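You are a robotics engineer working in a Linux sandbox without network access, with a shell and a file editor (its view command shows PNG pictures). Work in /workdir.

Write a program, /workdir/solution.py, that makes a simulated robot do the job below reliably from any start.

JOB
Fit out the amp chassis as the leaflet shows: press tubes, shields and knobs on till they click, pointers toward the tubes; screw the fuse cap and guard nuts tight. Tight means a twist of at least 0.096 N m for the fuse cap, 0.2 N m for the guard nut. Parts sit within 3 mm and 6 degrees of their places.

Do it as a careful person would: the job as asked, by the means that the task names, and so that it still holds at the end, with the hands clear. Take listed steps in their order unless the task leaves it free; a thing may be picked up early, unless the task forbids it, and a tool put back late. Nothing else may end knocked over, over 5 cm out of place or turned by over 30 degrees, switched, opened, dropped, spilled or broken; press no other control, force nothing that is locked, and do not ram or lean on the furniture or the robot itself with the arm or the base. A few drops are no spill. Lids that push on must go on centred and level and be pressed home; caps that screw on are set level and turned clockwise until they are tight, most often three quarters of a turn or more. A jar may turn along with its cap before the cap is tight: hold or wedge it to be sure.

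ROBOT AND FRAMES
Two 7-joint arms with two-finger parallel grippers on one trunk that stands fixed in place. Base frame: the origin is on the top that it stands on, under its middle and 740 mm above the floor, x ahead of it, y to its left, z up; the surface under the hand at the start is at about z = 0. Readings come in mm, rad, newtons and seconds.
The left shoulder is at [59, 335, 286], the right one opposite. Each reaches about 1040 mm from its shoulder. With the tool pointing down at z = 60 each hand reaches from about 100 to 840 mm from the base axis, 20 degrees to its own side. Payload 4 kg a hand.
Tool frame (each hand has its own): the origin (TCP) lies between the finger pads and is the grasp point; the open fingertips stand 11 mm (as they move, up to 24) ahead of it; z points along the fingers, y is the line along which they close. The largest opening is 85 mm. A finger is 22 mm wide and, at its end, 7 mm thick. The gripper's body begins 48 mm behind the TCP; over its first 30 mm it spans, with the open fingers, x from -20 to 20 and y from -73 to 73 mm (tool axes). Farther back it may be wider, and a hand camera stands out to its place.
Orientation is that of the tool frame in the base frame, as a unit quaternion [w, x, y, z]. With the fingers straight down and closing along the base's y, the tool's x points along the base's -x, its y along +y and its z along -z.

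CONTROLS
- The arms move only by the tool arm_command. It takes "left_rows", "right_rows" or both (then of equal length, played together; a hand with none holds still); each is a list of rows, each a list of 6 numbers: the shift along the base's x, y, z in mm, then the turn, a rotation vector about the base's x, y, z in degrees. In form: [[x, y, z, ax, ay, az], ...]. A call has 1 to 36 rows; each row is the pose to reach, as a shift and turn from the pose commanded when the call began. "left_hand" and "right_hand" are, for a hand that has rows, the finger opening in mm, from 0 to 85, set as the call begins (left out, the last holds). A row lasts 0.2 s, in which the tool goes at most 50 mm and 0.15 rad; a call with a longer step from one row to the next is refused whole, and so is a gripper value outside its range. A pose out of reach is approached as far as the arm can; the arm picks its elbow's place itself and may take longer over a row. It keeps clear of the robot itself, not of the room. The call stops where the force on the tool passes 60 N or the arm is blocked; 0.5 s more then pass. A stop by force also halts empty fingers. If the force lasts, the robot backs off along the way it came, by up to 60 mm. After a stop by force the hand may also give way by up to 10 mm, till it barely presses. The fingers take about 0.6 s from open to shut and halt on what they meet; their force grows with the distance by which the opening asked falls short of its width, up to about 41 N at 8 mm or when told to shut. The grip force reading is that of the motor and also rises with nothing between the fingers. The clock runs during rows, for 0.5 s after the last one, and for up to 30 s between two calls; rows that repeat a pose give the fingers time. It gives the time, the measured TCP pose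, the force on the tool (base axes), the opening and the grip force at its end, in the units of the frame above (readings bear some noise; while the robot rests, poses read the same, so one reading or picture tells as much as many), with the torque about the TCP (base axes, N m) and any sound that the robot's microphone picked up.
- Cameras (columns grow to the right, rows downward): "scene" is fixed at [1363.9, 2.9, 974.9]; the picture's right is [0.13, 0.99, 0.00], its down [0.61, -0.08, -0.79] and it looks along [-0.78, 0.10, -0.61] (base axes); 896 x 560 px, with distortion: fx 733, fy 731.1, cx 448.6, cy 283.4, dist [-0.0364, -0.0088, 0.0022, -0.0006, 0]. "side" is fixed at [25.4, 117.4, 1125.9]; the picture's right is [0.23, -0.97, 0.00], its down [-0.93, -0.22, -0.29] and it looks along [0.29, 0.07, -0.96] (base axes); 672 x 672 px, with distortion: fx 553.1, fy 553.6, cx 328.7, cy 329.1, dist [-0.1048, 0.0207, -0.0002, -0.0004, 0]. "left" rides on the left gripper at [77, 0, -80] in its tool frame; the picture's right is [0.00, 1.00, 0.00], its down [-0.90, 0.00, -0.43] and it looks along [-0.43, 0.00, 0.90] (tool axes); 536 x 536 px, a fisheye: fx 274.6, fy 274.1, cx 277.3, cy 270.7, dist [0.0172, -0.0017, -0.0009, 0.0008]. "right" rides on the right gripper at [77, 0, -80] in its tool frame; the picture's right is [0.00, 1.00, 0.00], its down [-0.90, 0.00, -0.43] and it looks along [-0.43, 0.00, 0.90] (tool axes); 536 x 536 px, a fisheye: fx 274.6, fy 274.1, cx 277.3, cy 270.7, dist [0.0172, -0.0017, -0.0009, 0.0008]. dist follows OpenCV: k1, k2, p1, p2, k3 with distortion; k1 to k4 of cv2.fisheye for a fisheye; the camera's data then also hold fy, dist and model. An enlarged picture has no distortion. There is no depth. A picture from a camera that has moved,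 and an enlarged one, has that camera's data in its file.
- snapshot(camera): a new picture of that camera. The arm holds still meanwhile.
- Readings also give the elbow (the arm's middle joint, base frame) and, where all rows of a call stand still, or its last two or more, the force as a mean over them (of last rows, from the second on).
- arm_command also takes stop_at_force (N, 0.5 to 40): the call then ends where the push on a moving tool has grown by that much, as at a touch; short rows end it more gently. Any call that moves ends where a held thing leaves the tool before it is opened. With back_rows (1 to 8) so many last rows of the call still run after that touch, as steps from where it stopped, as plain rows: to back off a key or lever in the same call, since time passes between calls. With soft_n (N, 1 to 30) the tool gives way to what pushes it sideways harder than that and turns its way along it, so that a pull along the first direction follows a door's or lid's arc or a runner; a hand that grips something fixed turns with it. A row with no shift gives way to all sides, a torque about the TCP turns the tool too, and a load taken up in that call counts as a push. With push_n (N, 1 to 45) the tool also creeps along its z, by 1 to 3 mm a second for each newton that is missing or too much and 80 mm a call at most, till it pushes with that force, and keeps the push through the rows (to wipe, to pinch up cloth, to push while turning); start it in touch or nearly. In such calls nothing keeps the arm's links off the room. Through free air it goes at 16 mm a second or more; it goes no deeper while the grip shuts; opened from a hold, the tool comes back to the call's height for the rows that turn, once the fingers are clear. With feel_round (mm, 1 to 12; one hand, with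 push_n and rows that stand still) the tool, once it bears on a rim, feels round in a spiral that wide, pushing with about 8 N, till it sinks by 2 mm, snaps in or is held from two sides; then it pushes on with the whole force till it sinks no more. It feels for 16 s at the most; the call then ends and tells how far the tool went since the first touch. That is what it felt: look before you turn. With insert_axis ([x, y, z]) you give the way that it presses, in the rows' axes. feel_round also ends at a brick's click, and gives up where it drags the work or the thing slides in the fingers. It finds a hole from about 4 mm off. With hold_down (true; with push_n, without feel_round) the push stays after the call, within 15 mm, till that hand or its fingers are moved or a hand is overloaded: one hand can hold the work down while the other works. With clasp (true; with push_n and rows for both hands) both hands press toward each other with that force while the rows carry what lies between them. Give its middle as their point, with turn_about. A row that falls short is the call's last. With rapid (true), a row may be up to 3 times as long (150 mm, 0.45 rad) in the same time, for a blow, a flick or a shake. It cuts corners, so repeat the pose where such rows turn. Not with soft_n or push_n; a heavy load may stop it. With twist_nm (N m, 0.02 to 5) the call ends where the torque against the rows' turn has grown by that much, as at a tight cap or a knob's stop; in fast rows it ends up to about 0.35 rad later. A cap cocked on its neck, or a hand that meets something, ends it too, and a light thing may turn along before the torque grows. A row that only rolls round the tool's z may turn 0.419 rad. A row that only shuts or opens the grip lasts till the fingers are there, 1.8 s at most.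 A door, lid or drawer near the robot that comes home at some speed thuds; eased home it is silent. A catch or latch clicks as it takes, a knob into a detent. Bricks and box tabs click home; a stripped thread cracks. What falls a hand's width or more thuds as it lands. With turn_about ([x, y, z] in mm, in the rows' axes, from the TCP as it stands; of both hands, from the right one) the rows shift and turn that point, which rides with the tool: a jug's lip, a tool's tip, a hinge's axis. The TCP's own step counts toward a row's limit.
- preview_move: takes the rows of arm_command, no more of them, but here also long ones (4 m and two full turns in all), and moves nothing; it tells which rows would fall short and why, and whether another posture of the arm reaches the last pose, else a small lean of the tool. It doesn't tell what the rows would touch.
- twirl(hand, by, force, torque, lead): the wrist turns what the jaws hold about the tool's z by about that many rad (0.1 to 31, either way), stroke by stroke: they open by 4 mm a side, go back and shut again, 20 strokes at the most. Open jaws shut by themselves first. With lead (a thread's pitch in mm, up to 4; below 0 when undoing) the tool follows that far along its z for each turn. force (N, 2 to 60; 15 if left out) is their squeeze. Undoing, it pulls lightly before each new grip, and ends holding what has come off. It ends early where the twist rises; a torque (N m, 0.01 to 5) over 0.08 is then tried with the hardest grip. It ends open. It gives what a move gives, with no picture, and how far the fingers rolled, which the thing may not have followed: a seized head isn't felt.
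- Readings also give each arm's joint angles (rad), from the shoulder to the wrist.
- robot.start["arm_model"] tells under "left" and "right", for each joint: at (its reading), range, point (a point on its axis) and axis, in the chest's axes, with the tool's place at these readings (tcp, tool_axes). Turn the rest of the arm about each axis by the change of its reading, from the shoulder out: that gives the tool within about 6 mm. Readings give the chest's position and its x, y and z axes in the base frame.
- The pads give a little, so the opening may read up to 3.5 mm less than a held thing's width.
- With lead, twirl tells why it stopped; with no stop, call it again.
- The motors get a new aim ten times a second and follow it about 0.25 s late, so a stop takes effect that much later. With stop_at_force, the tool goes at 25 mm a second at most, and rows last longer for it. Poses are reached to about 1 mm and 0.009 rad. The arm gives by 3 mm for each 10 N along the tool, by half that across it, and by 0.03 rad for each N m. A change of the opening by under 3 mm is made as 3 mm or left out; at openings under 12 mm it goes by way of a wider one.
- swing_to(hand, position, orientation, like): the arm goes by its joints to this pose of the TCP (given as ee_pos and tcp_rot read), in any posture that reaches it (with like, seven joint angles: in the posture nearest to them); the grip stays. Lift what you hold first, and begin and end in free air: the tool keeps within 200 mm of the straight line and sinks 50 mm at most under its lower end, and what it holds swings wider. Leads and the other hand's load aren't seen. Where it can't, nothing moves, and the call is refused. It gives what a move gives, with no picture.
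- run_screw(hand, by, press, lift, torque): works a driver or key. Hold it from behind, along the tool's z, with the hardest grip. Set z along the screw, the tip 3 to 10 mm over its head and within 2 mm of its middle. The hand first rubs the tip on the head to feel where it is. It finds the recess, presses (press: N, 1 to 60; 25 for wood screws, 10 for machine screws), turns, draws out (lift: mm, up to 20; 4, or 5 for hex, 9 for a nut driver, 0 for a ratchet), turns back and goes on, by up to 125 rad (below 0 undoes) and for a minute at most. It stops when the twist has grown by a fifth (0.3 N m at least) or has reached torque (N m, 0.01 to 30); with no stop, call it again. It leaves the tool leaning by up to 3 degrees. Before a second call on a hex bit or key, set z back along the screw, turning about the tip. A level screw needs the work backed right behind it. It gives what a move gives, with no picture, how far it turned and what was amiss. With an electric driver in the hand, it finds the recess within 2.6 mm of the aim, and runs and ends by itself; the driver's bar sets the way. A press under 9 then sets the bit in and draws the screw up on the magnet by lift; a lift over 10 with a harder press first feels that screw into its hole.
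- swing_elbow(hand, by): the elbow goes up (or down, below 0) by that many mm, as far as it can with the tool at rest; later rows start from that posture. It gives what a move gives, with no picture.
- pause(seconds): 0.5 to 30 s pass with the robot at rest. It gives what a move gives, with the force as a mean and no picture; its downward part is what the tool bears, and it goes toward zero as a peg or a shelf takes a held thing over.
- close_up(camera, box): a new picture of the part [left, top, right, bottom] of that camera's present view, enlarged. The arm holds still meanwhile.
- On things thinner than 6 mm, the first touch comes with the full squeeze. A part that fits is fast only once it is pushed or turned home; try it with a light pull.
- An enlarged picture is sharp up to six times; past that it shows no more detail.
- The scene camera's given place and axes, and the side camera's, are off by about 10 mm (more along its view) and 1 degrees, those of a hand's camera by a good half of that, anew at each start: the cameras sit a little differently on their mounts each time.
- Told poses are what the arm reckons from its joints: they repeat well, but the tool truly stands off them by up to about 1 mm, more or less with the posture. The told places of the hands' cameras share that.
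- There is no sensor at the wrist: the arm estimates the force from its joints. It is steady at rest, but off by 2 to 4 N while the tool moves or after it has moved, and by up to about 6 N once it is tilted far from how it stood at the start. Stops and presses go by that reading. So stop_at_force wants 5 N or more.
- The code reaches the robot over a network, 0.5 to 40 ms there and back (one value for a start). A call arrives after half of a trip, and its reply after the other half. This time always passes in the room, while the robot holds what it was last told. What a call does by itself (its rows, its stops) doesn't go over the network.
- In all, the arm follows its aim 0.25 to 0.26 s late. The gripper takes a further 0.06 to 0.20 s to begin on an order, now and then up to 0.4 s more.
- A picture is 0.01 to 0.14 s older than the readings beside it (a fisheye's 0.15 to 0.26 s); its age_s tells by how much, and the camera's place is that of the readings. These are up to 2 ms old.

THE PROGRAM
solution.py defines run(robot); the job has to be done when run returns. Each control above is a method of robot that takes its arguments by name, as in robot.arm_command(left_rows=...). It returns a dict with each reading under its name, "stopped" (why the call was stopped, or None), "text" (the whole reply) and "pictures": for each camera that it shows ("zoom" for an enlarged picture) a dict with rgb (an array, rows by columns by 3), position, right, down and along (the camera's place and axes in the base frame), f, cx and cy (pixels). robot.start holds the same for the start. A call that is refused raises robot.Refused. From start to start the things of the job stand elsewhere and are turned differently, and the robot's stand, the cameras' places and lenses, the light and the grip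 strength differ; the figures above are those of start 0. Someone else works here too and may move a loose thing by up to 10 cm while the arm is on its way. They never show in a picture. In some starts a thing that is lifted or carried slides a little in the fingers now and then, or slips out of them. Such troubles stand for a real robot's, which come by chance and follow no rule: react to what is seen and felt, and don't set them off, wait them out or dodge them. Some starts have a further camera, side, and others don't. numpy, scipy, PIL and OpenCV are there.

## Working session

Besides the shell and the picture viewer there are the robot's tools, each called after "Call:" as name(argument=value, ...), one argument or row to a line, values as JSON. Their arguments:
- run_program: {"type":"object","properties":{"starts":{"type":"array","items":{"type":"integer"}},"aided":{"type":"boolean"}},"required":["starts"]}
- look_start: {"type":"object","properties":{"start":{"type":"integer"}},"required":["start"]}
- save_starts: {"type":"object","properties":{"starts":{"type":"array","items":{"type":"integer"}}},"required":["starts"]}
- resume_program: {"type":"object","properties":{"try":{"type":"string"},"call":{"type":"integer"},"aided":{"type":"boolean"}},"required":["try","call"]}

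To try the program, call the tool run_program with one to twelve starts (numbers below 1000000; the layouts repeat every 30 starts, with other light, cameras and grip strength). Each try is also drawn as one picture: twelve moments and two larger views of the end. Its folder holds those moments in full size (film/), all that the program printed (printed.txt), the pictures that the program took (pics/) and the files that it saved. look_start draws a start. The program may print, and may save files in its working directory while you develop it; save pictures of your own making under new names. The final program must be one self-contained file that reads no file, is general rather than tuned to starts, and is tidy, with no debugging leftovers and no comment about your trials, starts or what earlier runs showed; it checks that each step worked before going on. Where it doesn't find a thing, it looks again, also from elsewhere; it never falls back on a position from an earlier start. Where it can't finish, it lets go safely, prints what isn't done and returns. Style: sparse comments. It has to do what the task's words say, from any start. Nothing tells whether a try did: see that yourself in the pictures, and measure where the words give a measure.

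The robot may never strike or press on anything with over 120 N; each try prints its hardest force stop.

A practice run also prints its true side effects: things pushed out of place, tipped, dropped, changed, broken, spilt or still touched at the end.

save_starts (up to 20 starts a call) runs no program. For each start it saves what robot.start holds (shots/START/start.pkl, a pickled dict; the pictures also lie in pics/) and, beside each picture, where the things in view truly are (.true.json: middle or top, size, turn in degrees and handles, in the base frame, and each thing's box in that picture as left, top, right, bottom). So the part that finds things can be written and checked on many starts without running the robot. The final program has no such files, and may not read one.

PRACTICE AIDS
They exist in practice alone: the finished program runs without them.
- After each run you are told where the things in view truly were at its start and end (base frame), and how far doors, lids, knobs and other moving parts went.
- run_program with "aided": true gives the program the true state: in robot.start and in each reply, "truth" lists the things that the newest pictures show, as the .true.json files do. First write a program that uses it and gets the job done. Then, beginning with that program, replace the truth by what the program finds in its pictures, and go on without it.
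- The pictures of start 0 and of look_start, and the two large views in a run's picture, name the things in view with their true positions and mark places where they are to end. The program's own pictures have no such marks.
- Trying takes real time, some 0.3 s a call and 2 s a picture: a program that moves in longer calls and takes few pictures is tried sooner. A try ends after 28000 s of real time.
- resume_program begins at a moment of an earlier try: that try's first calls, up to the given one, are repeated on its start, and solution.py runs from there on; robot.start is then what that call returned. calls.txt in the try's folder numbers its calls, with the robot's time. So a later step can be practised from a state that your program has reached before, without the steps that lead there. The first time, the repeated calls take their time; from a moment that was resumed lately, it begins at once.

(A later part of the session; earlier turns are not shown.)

```bash
cd /workdir; tail -3 train3.log; wc -l dev/p*.py
```

```text
5499 1799 430.5 21.6 65.0 16.5 29.6 16.7 43.0 17.5 10.7 14.1 24.5 13.7 22.0 14.2 23.3 31.8 19.0 9.8 9.3 28.2
5999 1926 395.5 20.9 61.0 18.4 29.5 17.1 35.4 13.2 8.5 15.4 22.9 10.1 20.1 13.0 13.9 31.7 14.4 16.6 7.7 25.8
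6499 2028 426.9 22.2 68.7 18.5 29.6 21.3 42.5 11.9 10.0 12.7 28.1 17.2 17.7 13.2 20.2 29.9 16.3 11.6 7.7 27.6
  185 dev/p1_core.py
    6 dev/p2_cam.py
  172 dev/p3_world.py
  266 dev/p4_arm.py
  285 dev/p5_sight.py
  250 dev/p6_plan.py
  439 dev/p7_job.py
   66 dev/pack.py
   43 dev/packb.py
   80 dev/patch.py
   11 dev/picks.py
 1803 total
```

```bash
cd /workdir; cat dev/p1_core.py dev/p2_cam.py
```

```text
import base64
import collections
import contextlib
import functools
import io
import itertools
import lzma
import re

import cv2
import numpy as np
from scipy.spatial.transform import Rotation
from scipy.special import expit

cv2.setNumThreads(1)
UP = np.array([0.0, 0.0, 1.0])
DOWN = np.diag([-1.0, 1.0, -1.0])
HANDS = ("left", "right")


class Trouble(Exception):
    """A step did not work."""


# ---------------------------------------------------------------- frames

def vec(*a):
    return np.array(a, float)


def unit(v):
    return v / (np.linalg.norm(v, axis=-1, keepdims=True) + 1e-12)


def norm(v):
    return np.linalg.norm(v, axis=-1)


def turn(axis, degrees=None):
    v = np.asarray(axis, float) if degrees is None else unit(np.asarray(axis, float)) * np.radians(degrees)
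    return Rotation.from_rotvec(v).as_matrix()


def rotvec(R):
    return Rotation.from_matrix(R).as_rotvec()


def frame(p=(0, 0, 0), R=None):
    T = np.eye(4)
    T[:3, 3] = p
    if R is not None:
        T[:3, :3] = R
    return T


def flat_frame(x, y, yaw, z=0.0):
    return frame((x, y, z), turn(UP, yaw))


def inv(T):
    return frame(-T[:3, :3].T @ T[:3, 3], T[:3, :3].T)


def apply(T, P):
    return np.asarray(P, float) @ T[:3, :3].T + T[:3, 3]


def shifted(T, d):
    return frame(T[:3, 3] + d, T[:3, :3])


def tool_frame(p, z, y):
    z = unit(z)
    y = unit(y - z * (y @ z))
    return frame(p, np.column_stack([np.cross(y, z), y, z]))


def axis_frame(p, z):
    return tool_frame(p, z, np.cross(z, UP) if abs(z[2]) < 0.95 * norm(z) else vec(0, 1, 0))


def angle(a, b):
    return np.degrees(np.arccos(np.clip(np.sum(unit(a) * unit(b), -1), -1, 1)))


def yaw_of(T):
    return np.degrees(np.arctan2(T[1, 0], T[0, 0]))


def wrap(degrees):
    return (degrees + 180.0) % 360.0 - 180.0


def blend(A, B, s):
    return frame(A[:3, 3] + s * (B[:3, 3] - A[:3, 3]), turn(s * rotvec(B[:3, :3] @ A[:3, :3].T)) @ A[:3, :3])


def spin(axis, a):
    """Rotation matrices about the y (1) or z (2) axis for an array of angles."""
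    R = np.zeros(np.shape(a) + (3, 3))
    i, j = (0, 1) if axis == 2 else (2, 0)
    R[..., axis, axis] = 1
    R[..., i, i] = R[..., j, j] = np.cos(a)
    R[..., j, i] = np.sin(a)
    R[..., i, j] = -np.sin(a)
    return R


# ---------------------------------------------------------------- kinematics

class Kinematics:
    """A shoulder-elbow-wrist arm, from the model that the robot tells."""

    def __init__(self, model, chest):
        P = np.array(model["point"] + [model["tcp"]], float) + chest
        A = unit(np.array(model["axis"], float))
        tool = np.array(model["tool_axes"], float).T
        for i in range(7):
            R = turn(-A[i] * model["at"][i])
            P[i + 1:] = (P[i + 1:] - P[i]) @ R.T + P[i]
            A[i + 1:] = A[i + 1:] @ R.T
            tool = R @ tool
        self.kind = np.abs(A).argmax(1)
        self.sign = np.sign(A[np.arange(7), self.kind])
        self.base, self.links, self.tool = P[0], np.diff(P, axis=0), np.round(tool)
        self.shoulder = vec(P[0, 0], P[0, 1], P[1, 2])
        self.upper, self.fore, self.hand = P[3, 2] - P[1, 2], P[5, 2] - P[3, 2], P[7, 2] - P[5, 2]
        self.low, self.high = np.array(model["range"]).T
        self.high[3] += 0.06

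    def forward(self, q):
        """Points on the joints and the TCP, joint axes and the tool's axes; q may be a batch."""
        q = np.asarray(q, float)
        R = np.broadcast_to(np.eye(3), q.shape[:-1] + (3, 3))
        P, A = [np.broadcast_to(self.base, q.shape[:-1] + (3,))], []
        for i in range(7):
            A.append(R[..., self.kind[i]] * self.sign[i])
            R = R @ spin(self.kind[i], self.sign[i] * q[..., i])
            P.append(P[-1] + R @ self.links[i])
        return np.stack(P, -2), np.stack(A, -2), R @ self.tool

    def slack(self, q):
        return np.minimum(q - self.low, self.high - q).min(-1)

    def track(self, q, T, rounds=4):
        """The postures nearest to q that put the tool at T."""
        q = np.array(q, float)
        for _ in range(rounds):
            P, A, R = self.forward(q)
            J = np.concatenate([np.cross(A, P[..., 7:, :] - P[..., :7, :]) / 300, A], -1)
            e = np.concatenate([(T[:3, 3] - P[..., 7, :]) / 300,
                                np.cross(R.swapaxes(-1, -2), T[:3, :3].T).sum(-2) / 2], -1)
            q += (J @ np.linalg.solve(J.swapaxes(-1, -2) @ J + 1e-4 * np.eye(6), e[..., None]))[..., 0]
        return q, norm(e) < 0.01

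    def spans(self, T):
        """Whether the wrist of a tool pose is neither too near the shoulder nor too far from it."""
        d = norm(T[..., :3, 3] - self.hand * T[..., :3, 2] - self.shoulder)
        return (d > 255) & (d < self.upper + self.fore - 8)

    def postures(self, T, swivels=(0, -20, 20, -40, 40, -60, 60, -80, 80)):
        """Postures within the joint limits for a tool pose, and how far their elbows swing out."""
        if not self.spans(T):
            return np.zeros((0, 7)), np.zeros(0)
        reach = T[:3, 3] - self.hand * T[:3, 2] - self.shoulder
        d = norm(reach)
        along = (self.upper ** 2 - self.fore ** 2 + d * d) / (2 * d)
        n = reach / d
        a = unit(UP - n * n[2])
        s = np.radians(np.array(swivels, float))[:, None]
        elbow = along * n + np.sqrt(self.upper ** 2 - along ** 2) * (a * np.cos(s) + np.cross(n, a) * np.sin(s))
        u, f = unit(elbow), unit(reach - elbow)
        out = []
        for b1, b2 in itertools.product((1, -1), (1, -1)):
            q1, q2 = np.arctan2(b1 * u[:, 1], b1 * u[:, 0]), b1 * np.arccos(u[:, 2])
            R = spin(2, q1) @ spin(1, q2)
            g = np.einsum("nji,nj->ni", R, f)
            q3, q4 = np.arctan2(g[:, 1], g[:, 0]), np.arccos(np.clip(g[:, 2], -1, 1))
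            M = (R @ spin(2, q3) @ spin(1, q4)).swapaxes(1, 2) @ T[:3, :3] @ self.tool.T
            q5, q6 = np.arctan2(b2 * M[:, 1, 2], b2 * M[:, 0, 2]), b2 * np.arccos(np.clip(M[:, 2, 2], -1, 1))
            q7 = np.arctan2(b2 * M[:, 2, 1], -b2 * M[:, 2, 0])
            out.append(np.column_stack([q1, q2, q3, q4, q5, q6, q7]) * self.sign)
        q, swing = np.concatenate(out), np.tile(np.abs(s[:, 0]), 4)
        ok = self.slack(q) > 0.1
        return q[ok], swing[ok]


# ---------------------------------------------------------------- cameras

MOUNT = frame((77, 0, -80), np.column_stack([(0, 1, 0), unit(vec(-0.9026, 0, -0.4305)), unit(vec(-0.4305, 0, 0.9026))]))
AIM = -0.14
```

```bash
cd /workdir; cat dev/p3_world.py
```

```text
# ---------------------------------------------------------------- things

def box(x0, x1, y0, y1, z0, z1):
    return (x0 + x1) / 2, (y0 + y1) / 2, (z0 + z1) / 2, (x1 - x0) / 2, (y1 - y0) / 2, (z1 - z0) / 2, 0


def post(z0, z1, r, x=0, y=0):
    return x, y, (z0 + z1) / 2, 0, 0, (z1 - z0) / 2, r


def ring(r, n, z=0.0, x=0.0, y=0.0):
    a = np.arange(n) * 2 * np.pi / n
    return np.column_stack([x + r * np.cos(a), y + r * np.sin(a), np.full(n, z)])


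def lathe(*profile, at=(0, 0)):
    return np.vstack([ring(r, 24, z, *at) for z, r in profile])


def plate(x0, x1, y0, y1, z):
    corners = np.array([(x0, y0, z), (x1, y0, z), (x1, y1, z), (x0, y1, z)], float)
    return np.linspace(corners, np.roll(corners, 1, 0), 12, endpoint=False).reshape(-1, 3)


DECK = 54
OCTALS, COLLARS = [(58, 114), (58, 62), (58, 10)], [(-16, 45), (-16, 105), (-16, 165)]
STUDS, SHAFTS, HOLDER = [(58, 184), (58, -60)], [(-78, -80), (-78, -15), (-78, 50)], (-72, -160)

# A part's frame has its origin in its foot and z toward its top; a knob points along x.
# The leaflet's frame has z out of its face and x up the sheet.
SOLIDS = {
    "power tube": [post(0, 13, 10), post(13, 37, 16.5), post(37, 86, 15), post(86, 94, 10)],
    "rectifier": [post(0, 13, 10), post(13, 52, 16.5), post(52, 80, 19), post(80, 103, 13)],
    "preamp tube": [post(0, 6, 6.5), post(6, 51, 10.5), post(51, 59, 6)],
    "shield": [post(0, 62.5, 16)],
    "guard nut": [post(0, 4, 7.5), post(4, 13, 12.5)],
    "fuse cap": [post(0, 23, 12.2)],
    "fuse": [post(0, 32, 3)],
    "knob": [post(0, 12, 11.5), post(0, 15, 10), box(-13, 6, -5.6, 5.6, 12, 21), box(6, 19, -3.5, 3.5, 1, 21)],
    "guard": [box(-23, 23, -85, 85, 100, 115), box(-23, 23, 82, 85, 0, 115), box(-23, 23, -85, -82, 0, 115),
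              box(-23, 23, 85, 138, 0, 2), box(-23, 23, -138, -85, 0, 2)],
    "chassis": [box(-105, 105, -210, 210, 0, DECK), box(18, 71, -198, -116, DECK, 129), box(-2, 91, -185, -129, DECK, 116),
                box(-30, -9, -97, -39, DECK, 105), box(-44, 5, -88, -48, DECK, 96),
                post(DECK, 68, 10, *HOLDER), post(68, 75, 6.5, *HOLDER),
                post(DECK, 64, 7, -72, -193), *[post(DECK, 68, 17, *s) for s in OCTALS],
                *[post(DECK, 72, 13, *s) for s in COLLARS], *[post(DECK, 74, 3, *s) for s in STUDS],
                *[post(DECK, 70, 3, *s) for s in SHAFTS]],
    "tube tray": [box(-108, 108, -98, 98, 0, 8), box(-30, 88, -95, 95, 8, 24)],
    "parts tray": [box(-143, 143, -93, 93, 0, 8), post(8, 21, 9, 30, 65)],
    "cable tray": [box(-183, 183, -59, 59, 0, 8), box(-130, 130, -50, 50, 8, 13),
                   box(-172, -130, -55, 55, 8, 21), box(130, 172, -55, 55, 8, 21)],
    "bin": [box(-154, 154, -68, 68, 0, 100)],
    "leaflet": [box(-5, 305, -212, 212, -165, 0)],
    "table": [box(-2000, 2000, -2000, 2000, -100, 0)],
    "room": [box(-900, -330, -1500, 1500, 0, 1500), box(900, 1500, -1500, 1500, 0, 1500),
             box(-900, 1500, 950, 1500, 0, 1500), box(-900, 1500, -1500, -950, 0, 1500)],
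    "unseen": [box(60, 900, -900, 900, 0, 135), box(470, 900, -900, 900, 0, 200), box(510, 900, -900, 900, 0, 285)],
    "trunk": [post(0, 100, 46, 5), box(-130, 45, -40, 40, 80, 140), box(-170, 0, -30, 30, 140, 700)],
}

POINTER = np.array([(x, s * y, 21) for x, y in ((-13, 5.3), (0, 5.6), (19, 1.2)) for s in (-1, 1)])

# What the network outlines of each thing: its layer, and points whose hull is the outline.
PIECES = {
    "power tube": [("power", lathe((13, 16.3), (37, 16.3), (80, 14.7), (90, 10), (94, 3))), ("foot", lathe((1, 10), (13, 10)))],
    "rectifier": [("rectifier", lathe((13, 16.3), (66.5, 18.8), (76.5, 17), (93.5, 12), (99.5, 8), (103, 2))),
                  ("foot", lathe((1, 10), (13, 10)))],
    "preamp tube": [("preamp", lathe((6, 8), (8.5, 10.5), (46.5, 10.5), (51.5, 8), (55, 3))), ("foot", lathe((0, 6.5), (14, 6.5)))],
    "shield": [("shield", lathe((0, 15.7), (59, 15.7), (62.5, 14))), ("foot", lathe((0, 15.7), (13, 15.7))),
               ("top", lathe((62.5, 14)))],
    "guard nut": [("nut", lathe((4, 12.5), (13, 12.5))), ("foot", lathe((0, 7.5), (4, 7.5))), ("top", lathe((13, 12.5)))],
    "fuse cap": [("cap", lathe((0, 12), (23, 12.2))), ("foot", lathe((0, 12), (5, 12))), ("top", lathe((23, 11.5)))],
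    "fuse": [("fuse", lathe((0, 3.2), (32, 3.2)))],
    "knob": [("knob", np.vstack([POINTER, POINTER[:4] - 9 * UP, POINTER[4:] - 20 * UP])), ("foot", lathe((0, 11.5), (12, 11.5))),
             ("top", POINTER)],
    "guard": [("guard", plate(-23, 23, -85, 85, 115)), ("flange", plate(-23, 23, 85, 138, 1.5)),
              ("flange", plate(-23, 23, -138, -85, 1.5))],
    "chassis": [("deck", plate(-105, 105, -210, 210, DECK)),
                *[("socket", lathe((56.2, 19.6), (68, 14), at=s)) for s in OCTALS],
                *[("socket", lathe((55, 17.6), (72, 13), at=s)) for s in COLLARS],
                *[("socket", lathe((55, 9), (70, 5), at=s)) for s in SHAFTS],
                *[("socket", lathe((55, 4.5), (74, 4.5), at=s)) for s in STUDS],
                ("socket", lathe((55, 10), (66, 10), (75, 6.4), at=HOLDER))],
    "tube tray": [("felt", plate(-105, 105, -95, 95, 8)), ("block", plate(-30.3, 88.3, -95, 95, 23))],
    "parts tray": [("felt", plate(-140, 140, -90, 90, 8))],
    "cable tray": [("felt", plate(-180, 180, -56, 56, 8))],
    "bin": [("bin", plate(-151, 151, -64, 64, 83))],
    "leaflet": [("leaflet", plate(0, 301.5, -210.6, 210.6, 0))],
}
PARTS = {"power tube": 2, "rectifier": 1, "guard": 1, "guard nut": 2, "preamp tube": 3, "shield": 3, "fuse": 1, "fuse cap": 1, "knob": 3}
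LAYERS = list(dict.fromkeys(layer for pieces in PIECES.values() for layer, _ in pieces)) + ["core"]
LEAFLET = frame((0, 0, 4.7), turn((0, 1, 0), -60.1))


class Thing:
    """Boxes and upright cylinders in a frame."""

    def __init__(self, kind, pose, solids=None):
        self.kind, self.pose = kind, pose
        self.solids = S = np.array(solids or SOLIDS[kind], float)
        half = S[:, 3:6] + S[:, 6:] * (1, 1, 0)
        self.lows, self.highs = S[:, :3] - half, S[:, :3] + half
        self.low, self.high = self.lows.min(0), self.highs.max(0)

    @property
    def middle(self):
        return apply(self.pose, (0, 0, self.high[2] / 2))

    @property
    def axis(self):
        return self.pose[:3, 2]

    def bound(self, P):
        """The points in the thing's frame, and a lower bound on their distance."""
        L = (P - self.pose[:3, 3]) @ self.pose[:3, :3]
        out = np.maximum(self.low - L, L - self.high)
        return L, np.maximum(np.maximum(out[..., 0], out[..., 1]), out[..., 2])

    def distance(self, P, reach=90):
        """Signed distance of points, exact up to reach."""
        L, d = self.bound(P)
        near = d < reach
        if near.any():
            L, most = L[near], np.max(reach)
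            S = self.solids[np.maximum(self.lows - L.max(0), L.min(0) - self.highs).max(1) < most, :, None]
            x, y, z = (np.abs(L[:, i] - S[:, i]) - S[:, 3 + i] for i in range(3))
            side = np.sqrt(np.maximum(x, 0) ** 2 + np.maximum(y, 0) ** 2) + np.minimum(np.maximum(x, y), 0) - S[:, 6]
            outside = np.sqrt(np.maximum(side, 0) ** 2 + np.maximum(z, 0) ** 2)
            d[near] = (outside + np.minimum(np.maximum(side, z), 0)).min(0, initial=most)
        return d

    def skin(self):
        """Points on the surface, in the thing's frame."""
        out = []
        for x, y, z, a, b, c, r in self.solids:
            steps = [np.linspace(-h, h, int(h / 9) + 2) for h in (a, b, c)]
            flat = ring(r, 8) if r else list(itertools.product(*steps[:2]))
            out += [(x + p[0], y + p[1], z + h) for p in flat for h in steps[2]]
        return np.array(out)


def clearance(P, radii, things, reach=25):
    """The least gap between sets of balls and the things, exact up to reach."""
    gap = np.full(P.shape[:-2], float(reach))
    centre = P.mean(-2)
    size = (norm(P - centre[..., None, :]) + radii).max(-1)
    for thing in things:
        near = thing.bound(centre)[1] < size + reach
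        if near.any():
            gap[near] = np.minimum(gap[near], (thing.distance(P[near], reach + radii) - radii).min(-1))
    return gap


def tip(width):
    """How far the fingertips stand ahead of the TCP."""
    return np.sqrt(57.5 ** 2 - (width / 2 - 5.7) ** 2) - 33


@functools.lru_cache(64)
def hand_balls(width):
    """The gripper as rows of x, y, z and radius in the tool frame."""
    w, t = width / 2, tip(width)
    finger = [(x, w + y, t - z, 0) for x in (-11, -4, 4, 11) for y in (0, 7.5) for z in (0, 6, 13, 21, 30)]
    for a, b, x, r in (((w + 7, t - 12), (w + 7, t - 32), 6, 5.5), ((w + 14, t - 39), (w + 24, t - 47), 8, 8),
                       ((w + 24, t - 47), (53 + 0.24 * w, -62 - 0.56 * w), 8, 9), ((w + 4, t - 48), (13, -62), 12, 7.5)):
        finger += [(s * x, *p, r) for p in np.linspace(a, b, 3) for s in (-1, 1)]
    finger += [(0, 23, -68, 20), (0, 36, -88, 20), (-42, 5, -98.4, 14), (-42, 5, -108, 14), (58, 28, -155, 22)]
    body = [(0, 0, -68, 20), (80, 0, -94, 22), (80, 0, -104, 22), (50, 0, -112, 15), (58, 0, -155, 22),
            *[(*p, 12) for p in ring(28, 8, -111)], *[(0, 0, z, 42) for z in (-140, -170, -200)]]
    return np.vstack([finger, np.array(finger) * (1, -1, 1, 1), body])
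```

```bash
cd /workdir; cat dev/p5_sight.py
```

```text
# ---------------------------------------------------------------- sight

# A small U-Net that marks, for each layer, the pixels inside that layer's outlines.
# Each step has a kind (fold down, residual, up, plain, output), a kernel size and a number of channels.
NETWORK = [("d", 3, 24), ("r", 3, 24), ("d", 1, 40), ("r", 3, 40), ("d", 1, 64), ("r", 3, 64), ("d", 1, 80),
           ("r", 3, 80), ("r", 3, 80), ("r", 3, 80), ("u", 1, 64), ("r", 3, 64), ("r", 3, 64), ("u", 1, 40),
           ("r", 3, 40), ("r", 3, 40), ("p", 1, 72), ("o", 1, len(LAYERS))]


def quarter_turn(n):
    """How n channels trade places when the picture turns by a quarter."""
    k = np.arange(n)
    return np.where((k < 8) | (n < 20), k, k // 4 * 4 + (k + 1) % 4)


@functools.cache
def weights():
    """Kernels and biases; weights that a quarter turn maps onto each other are stored once."""
    data, out, before = io.BytesIO(lzma.decompress(base64.b85decode("".join(WEIGHTS.split())))), [], 3
    for kind, size, n in NETWORK:
        order = quarter_turn(before)
        if kind == "d":
            order = np.rot90(np.arange(4 * before).reshape(2, 2, before))[..., order].ravel()
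        index = first = np.arange(size * size * len(order) * n).reshape(size, size, -1, n)
        for _ in range(3):
            index = np.rot90(index)[:, :, order][..., quarter_turn(n)]
            first = np.minimum(first, index)
        slot = np.unique(first.ravel(), return_inverse=True)[1].reshape(size * size, -1, n)
        scale, *bias = np.frombuffer(data.read(4 * n + 4), "<f4")
        out.append((np.frombuffer(data.read(slot.max() + 1), np.int8)[slot] * scale, np.array(bias)))
        before = n
    return out


def segment(rgb):
    x, skips = np.sqrt(rgb.astype(np.float32) / 255) * 4 - 2, []
    for (kind, size, n), (kernel, bias) in zip(NETWORK, weights()):
        if kind == "d":
            skips.append(x)
            x = np.dstack([x[i::2, j::2] for i in (0, 1) for j in (0, 1)])
        side = len(x)
        wide = side + size - 1
        flat = np.pad(x, ((size // 2, size // 2 + 1), (size // 2, size // 2), (0, 0))).reshape(-1, x.shape[2])
        y = bias + sum(flat[k // size * wide + k % size:][:side * wide] @ w for k, w in enumerate(kernel))
        y = y.reshape(side, wide, n)[:, :side]
        if kind == "u":
            x = cv2.resize(y, None, fx=2, fy=2) + skips.pop()
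        else:
            x = y if kind == "o" else np.maximum(y + x if kind == "r" else y, 0)
    return dict(zip(LAYERS, np.ascontiguousarray(x.transpose(2, 0, 1))))


class View:
    """The network's layers for one enlarged picture, with the poses of the tool and its camera."""

    def __init__(self, rgb, f, centre, tool, mount, depth, width, grain=0.85):
        side = 16 * round(len(rgb) * np.clip(depth / f / grain, 0.2, 1.6) / 16)
        self.finer = functools.cache(lambda: type(self)(rgb, f, centre, tool, mount, depth, width, 0.47)) if depth / f < 0.7 else None
        self.layers = segment(cv2.resize(rgb, (side, side), interpolation=cv2.INTER_AREA if side < len(rgb) else cv2.INTER_LINEAR))
        self.size = side // 4
        self.f, self.c = f * self.size / len(rgb), centre * self.size / len(rgb) - 0.5
        self.tool, self.pose = tool, tool @ mount
        balls = hand_balls(round(min(width, 85)))
        balls = balls[(balls[:, 2] > -100) & (np.abs(balls[:, 0]) < 30)]
        P = apply(tool, balls[:, :3])
        uv, r = self.project(P), (balls[:, 3] + 6) * self.f / self.depth(P)
        rise = r[:, None] ** 2 - (np.arange(self.size) - uv[:, :1]) ** 2
        self.hand_top = np.where(rise > 0, uv[:, 1:] - np.sqrt(np.abs(rise)), self.size).min(0)

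    def suited(self, kind):
        return self.finer() if kind in SMALL and self.finer else self

    @property
    def eye(self):
        return self.pose[:3, 3]

    def depth(self, P):
        return (P - self.eye) @ self.pose[:3, 2]

    def project(self, P):
        X = (P - self.eye) @ self.pose[:3, :3]
        return X[..., :2] / np.maximum(X[..., 2:], 0.1) * self.f + self.c

    def rays(self, uv):
        return np.insert((uv - self.c) / self.f, 2, 1, -1) @ self.pose[:3, :3].T

    def shows(self, uv, past_hand=False):
        inside = (np.abs(uv - self.size / 2 + 0.5) < self.size / 2 - 2).all(-1)
        return inside & (past_hand | (uv[..., 1] < self.hand_top[np.clip(uv[..., 0], 0, self.size - 1).astype(int)]))

    def chance(self, layer, uv):
        flat = uv.reshape(-1, 2).astype(np.float32)
        grid = np.resize(flat, (len(flat) // 256 + 1, 256, 2))
        logit = cv2.remap(self.layers[layer], grid, None, cv2.INTER_LINEAR, borderMode=cv2.BORDER_REPLICATE)
        return expit(logit.ravel()[:len(flat)].reshape(uv.shape[:-1]))

    def edges(self, thing, reach, past_hand=False):
        """Rows along each outline: a point, its outward way, how far out the edge lies, its weight and the most it could weigh."""
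        rows = [np.zeros((0, 9))]
        for layer, points in PIECES[thing.kind]:
            P = apply(thing.pose, points)
            P = P[self.depth(P) > 30]
            uv = self.project(P)
            if len(P) < 3 or not self.shows(uv, True).any():
                continue
            a = cv2.convexHull(uv.astype(np.float32), returnPoints=False)[:, 0]
            b = np.roll(a, -1)
            length = norm(uv[b] - uv[a])
            end = np.cumsum(length)
            s = np.arange(0.5, end[-1], max(1.5, end[-1] / 90))
            k = np.searchsorted(end, s)
            X = P[b[k]] + (P[a[k]] - P[b[k]]) * ((end[k] - s) / length[k])[:, None]
            at, normal, mm = self.project(X), unit(uv[b] - uv[a])[k, ::-1] * (1, -1), self.depth(X) / self.f
            steps = np.linspace(-1, 1, 17) * np.maximum(reach / mm, 2)[:, None]
            chance = self.chance(layer, at[:, None] + normal[:, None] * steps[..., None])
            drop = np.maximum(-np.diff(chance), 0)
            peak = drop ** 3 + 1e-15
            offset = np.sum(peak * (steps[:, 1:] + steps[:, :-1]) / 2, 1) / peak.sum(1)
            clear = np.minimum(2.2 * drop.max(1) / (steps[:, 1] - steps[:, 0]), drop.sum(1))
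            outward = np.column_stack([normal, -np.sum(normal * (at - self.c), 1) / self.f]) @ self.pose[:3, :3].T
            trust = np.full(len(X), LAYER_TRUST.get(layer, 1))
            rows.append(np.column_stack([X, outward, offset * mm, trust * clear ** 2, trust])[self.shows(at, past_hand)])
        return rows


SWELL = 3
LAYER_TRUST = {"foot": 0.5, "top": 0.7, "deck": 0.15}
SMALL = ("guard nut", "fuse cap", "fuse", "knob")
FREE, FLAT = vec(30, 30, 30, 1, 1, 1), vec(30, 30, 0.01, 1e-5, 1e-5, 1)


def nudged(T, step, about):
    R = turn(step[3:])
    return frame(about + step[:3] + R @ (T[:3, 3] - about), R @ T[:3, :3])


def fit(thing, views, spread=FREE, axes=np.eye(3), reaches=(9, 7, 5, 4, 3, 3), past_hand=False, arm=None):
    """Move the thing onto its outlines, by about the spread at most (mm and rad, in the axes); with an arm, also find its camera's mount."""
    prior = 1 / np.r_[spread, vec(10, 10, 10, 0.02, 0.02, 0.02) if arm else np.full(6, 1e-7)] ** 2
    total = np.zeros(12)
    for reach in reaches:
        middle, blocks = thing.middle, []
        for view in views:
            for rows in view.edges(thing, reach, past_hand):
                X, m, R, weight = rows[:, :3], rows[:, 3:6], view.tool[:3, :3], rows[:, 7:8]
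                J = np.hstack([m @ axes, np.cross(X - middle, m) @ axes, -m @ R, -np.cross(X - view.eye, m) @ R, rows[:, 6:7]])
                # An outline may come out a little too wide or too narrow all round.
                blocks.append(np.hstack([J - (weight * J).sum(0) / (weight.sum() + SWELL), weight]))
        J, offset, weight = np.split(np.vstack(blocks), (12, 13), 1)
        step = np.zeros((12, 1))
        for scale in (reach, reach / 3, reach / 6):
            W = J * weight / (1 + ((offset - J @ step) / scale) ** 2)
            step = np.linalg.solve(W.T @ J + np.diag(prior), W.T @ offset - (prior * total)[:, None])
        step = step[:, 0]
        total += step
        thing.pose = nudged(thing.pose, np.r_[axes @ step[:3], axes @ step[3:6]], middle)
        if arm:
            arm.mount = nudged(arm.mount, step[6:], arm.mount[:3, 3])
            for view in views:
                view.pose = view.tool @ arm.mount
    thing.sureness = np.mean(sorted(match(thing, view, past_hand) for view in views)[-max(2, len(views) // 2):])
    return thing


def match(thing, view, past_hand=False):
    """The share of the thing's outline that the view bears out."""
    offset, weight, most = np.vstack(view.edges(thing, 3, past_hand))[:, 6:].T
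    return np.sum(weight * np.exp(-(offset / 2) ** 2)) / (most.sum() + 2)


def evidence(views, layer, P):
    """How far the views agree that the points lie within the layer, from -1 to 1."""
    total, seen = 0, 0.3
    for view in views:
        uv = view.project(P)
        shown = view.shows(uv)
        total, seen = total + shown * (2 * view.chance(layer, uv) - 1), seen + shown
    return total / seen


def find_flat(kind, views, floor=0):
    """Where a thing that stands flat fits best, seen from above."""
    grid = np.dstack([*np.meshgrid(np.arange(0, 760, 6), np.arange(-900, 900, 6)), np.zeros((300, 127))])
    rest, layers = LEAFLET if kind == "leaflet" else frame((0, 0, floor)), collections.defaultdict(list)
    for layer, points in PIECES[kind]:
        layers[layer].append(apply(rest, points[points[:, 0] < 90] if kind == "leaflet" else points))
    maps = {layer: evidence(views, layer, grid + UP * pieces[0][:, 2].mean()).astype(np.float32) for layer, pieces in layers.items()}
    best = 0, None
    for yaw in range(-90, 270 if kind in ("chassis", "tube tray") else 90, 5):
        score = 0
        for layer, pieces in layers.items():
            stamp = np.zeros((101, 101), np.float32)
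            for P in pieces:
                cv2.fillConvexPoly(stamp, cv2.convexHull(np.int32((P @ turn(UP, -yaw))[:, :2] / 6 + 50.5)), 1)
            stamp = (2 * stamp - cv2.dilate(stamp, np.ones((5, 5)))) / np.sqrt(stamp.sum())
            score = score + cv2.filter2D(maps[layer] + 0.5 * (maps[layer] != 0), -1, stamp, borderType=cv2.BORDER_CONSTANT)
        if score.max() > best[0]:
            best = score.max(), flat_frame(*grid.reshape(-1, 3)[score.argmax(), :2], yaw) @ rest
    return Thing(kind, best[1]) if best[0] > 0.5 else None


def contrast(kind, p, R, views, depth):
    """For a batch of middles and turns of a part, how much more its layers hold that far inside its outlines than outside."""
    ways, middle, total = ring(1, 24)[:, :2], Thing(kind, np.eye(4)).middle, 0
    for (layer, points), view in itertools.product(PIECES[kind], views):
        uv = view.project((points[::1 + len(points) // 48] - middle) @ R.swapaxes(1, 2) + p[:, None])
        rim = np.take_along_axis(uv, (uv @ ways[::2].T).argmax(1)[..., None], 1).repeat(2, 1)
        rim, step = (rim + np.roll(rim, -1, 1)) / 2, ways * max(depth * view.f / view.depth(p[0]), 0.8)
        drop = view.chance(layer, rim - step) - view.chance(layer, rim + step)
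        total = total + LAYER_TRUST.get(layer, 1) * (drop * view.shows(rim)).mean(1)
    return total


def search(kind, centre, views):
    """The part, with its middle near the centre, that the views bear out best."""
    rng, middle = np.random.default_rng(0), Thing(kind, np.eye(4)).middle
    resting = [spin(2, np.radians(np.arange(0, 360, 20))) @ spin(1, np.radians(lean)) for lean, _ in RESTS[kind]]
    R = np.vstack([*resting, Rotation.random(200, rng).as_matrix()])
    R = R[np.argsort(-contrast(kind, np.tile(centre, (len(R), 1)), R, views, 4))]
    seeds = []
    for r in R:
        seeds += [r] * all(angle(r.T, other.T)[2 * (kind != "knob"):].max() > 35 for other in seeds[:12])
    p, R = np.tile(centre, (len(seeds[:12]), 1)), np.array(seeds[:12])
    for size, kept in ((1, 8), (0.7, 6), (0.5, 4), (0.35, 3), (0.25, 3)):
        noise = rng.normal(size=(len(p), 24, 6)) * size * (np.arange(24) > 0)[:, None]
        p, R = (p[:, None] + noise[..., :3] * (1.5, 1.5, 3)).reshape(-1, 3), turn(0.2 * noise[..., 3:].reshape(-1, 3)) @ R.repeat(24, 0)
        score = contrast(kind, p, R, views, 1.5 + 2 * size).reshape(-1, 24)
        best = (score.argmax(1) + 24 * np.arange(len(score)))[np.argsort(-score.max(1))[:kept]]
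        p, R = p[best], R[best]
    parts = [fit(Thing(kind, frame(at - r @ middle, r)), views, reaches=(6, 4, 3, 3, 3)) for at, r in zip(p, R)]
    part = max(parts, key=lambda part: part.sureness + 0.02 * part.axis[2])
    if kind == "fuse" and part.axis[2] < 0:
        part.pose = part.pose @ frame(2 * middle, DOWN)
    return part


# How a part rests: its lean, and the height of its middle over what it rests on.
RESTS = {"power tube": [(0, 49), (93.4, 16.2)], "rectifier": [(0, 53.8), (89.5, 17.2)], "preamp tube": [(0, 39), (90, 10.4)],
         "shield": [(0, 31.2), (90, 15.9)], "guard nut": [(0, 6.6), (90, 12.3)], "fuse cap": [(0, 11.6), (90, 12.1)],
         "fuse": [(0, 16), (90, 3.1)], "knob": [(0, 10.6)]}
STANDING = ("shield", "guard nut", "fuse cap", "knob", "guard")


def at_rest(part, views, ground):
    """The part put down exactly on the table, the felt or the deck, if it can be there and the views agree."""
    lean, options = angle(part.axis, UP), []
    for (rest, height), floor in itertools.product(RESTS[part.kind], (0, 8, DECK)):
        if abs(lean - rest) < 22 and abs(floor + height - part.middle[2]) < 7:
            step = np.r_[0, 0, floor + height - part.middle[2], unit(np.cross(UP, part.axis)) * np.radians(rest - lean)]
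            exact = fit(Thing(part.kind, nudged(part.pose, step, part.middle)), views, FLAT, reaches=(4, 3, 3))
            free = clearance(apply(exact.pose, exact.skin())[None], 0, ground)[0] > -3
            borne = clearance(exact.middle + ring(3, 6, -height)[:, None], 0, ground).max() < 1.5
            stable = free and borne if rest or part.kind in STANDING else floor == 8
            options += [exact] * bool(stable and exact.sureness > (0.93 if abs(lean - rest) > 8 else 0.85) * part.sureness)
    return max(options, key=lambda option: option.sureness, default=part)


def find_parts(kind, views, ground):
    """The parts of a kind that two or more of the views show."""
    if kind == "guard":
        guard = find_flat(kind, views, 8)
        return [guard] if guard and fit(guard, views, vec(30, 30, 9, 0.02, 0.02, 1), reaches=(18, 12, 8, 5, 4, 3)).sureness > 0.2 else []
    layer, heights, views = PIECES[kind][0][0], np.arange(2, 170, 1.5)[:, None], [view.suited(kind) for view in views]
    P = [np.zeros((0, 3))]
    for view in views:
        heat = expit(view.layers["core"]) * expit(view.layers[layer])
        uv = np.argwhere((heat > 0.08) & (heat == cv2.dilate(heat, np.ones((5, 5)))))[:, ::-1]
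        P += [view.eye + ray * (heights - view.eye[2]) / min(ray[2], -0.3) for ray in view.rays(uv[view.shows(uv)])]
    P = np.vstack(P)
    if not len(P):
        return []
    uv = np.array([view.project(P) for view in views])
    shown = np.array([view.shows(at) for view, at in zip(views, uv)])
    votes = np.array([np.sqrt(view.chance("core", at) * view.chance(layer, at)) for view, at in zip(views, uv)]) * shown
    found = []
    while (support := (votes.sum(0) - votes.max(0)) * (votes.sum(0) > 0.3 * shown.sum(0))).max() > 0.3:
        best = support.argmax()
        near = [views[k] for rank, k in enumerate(np.argsort(-votes[:, best])[:6]) if rank < 2 or votes[k, best] > 0.15]
        part = at_rest(search(kind, P[best], near), near, ground)
        votes *= norm(uv - uv[:, best:best + 1]) > 3.5
        if part.sureness > 0.2:
            found.append(part)
    return sorted(found, key=lambda part: -part.sureness)
```

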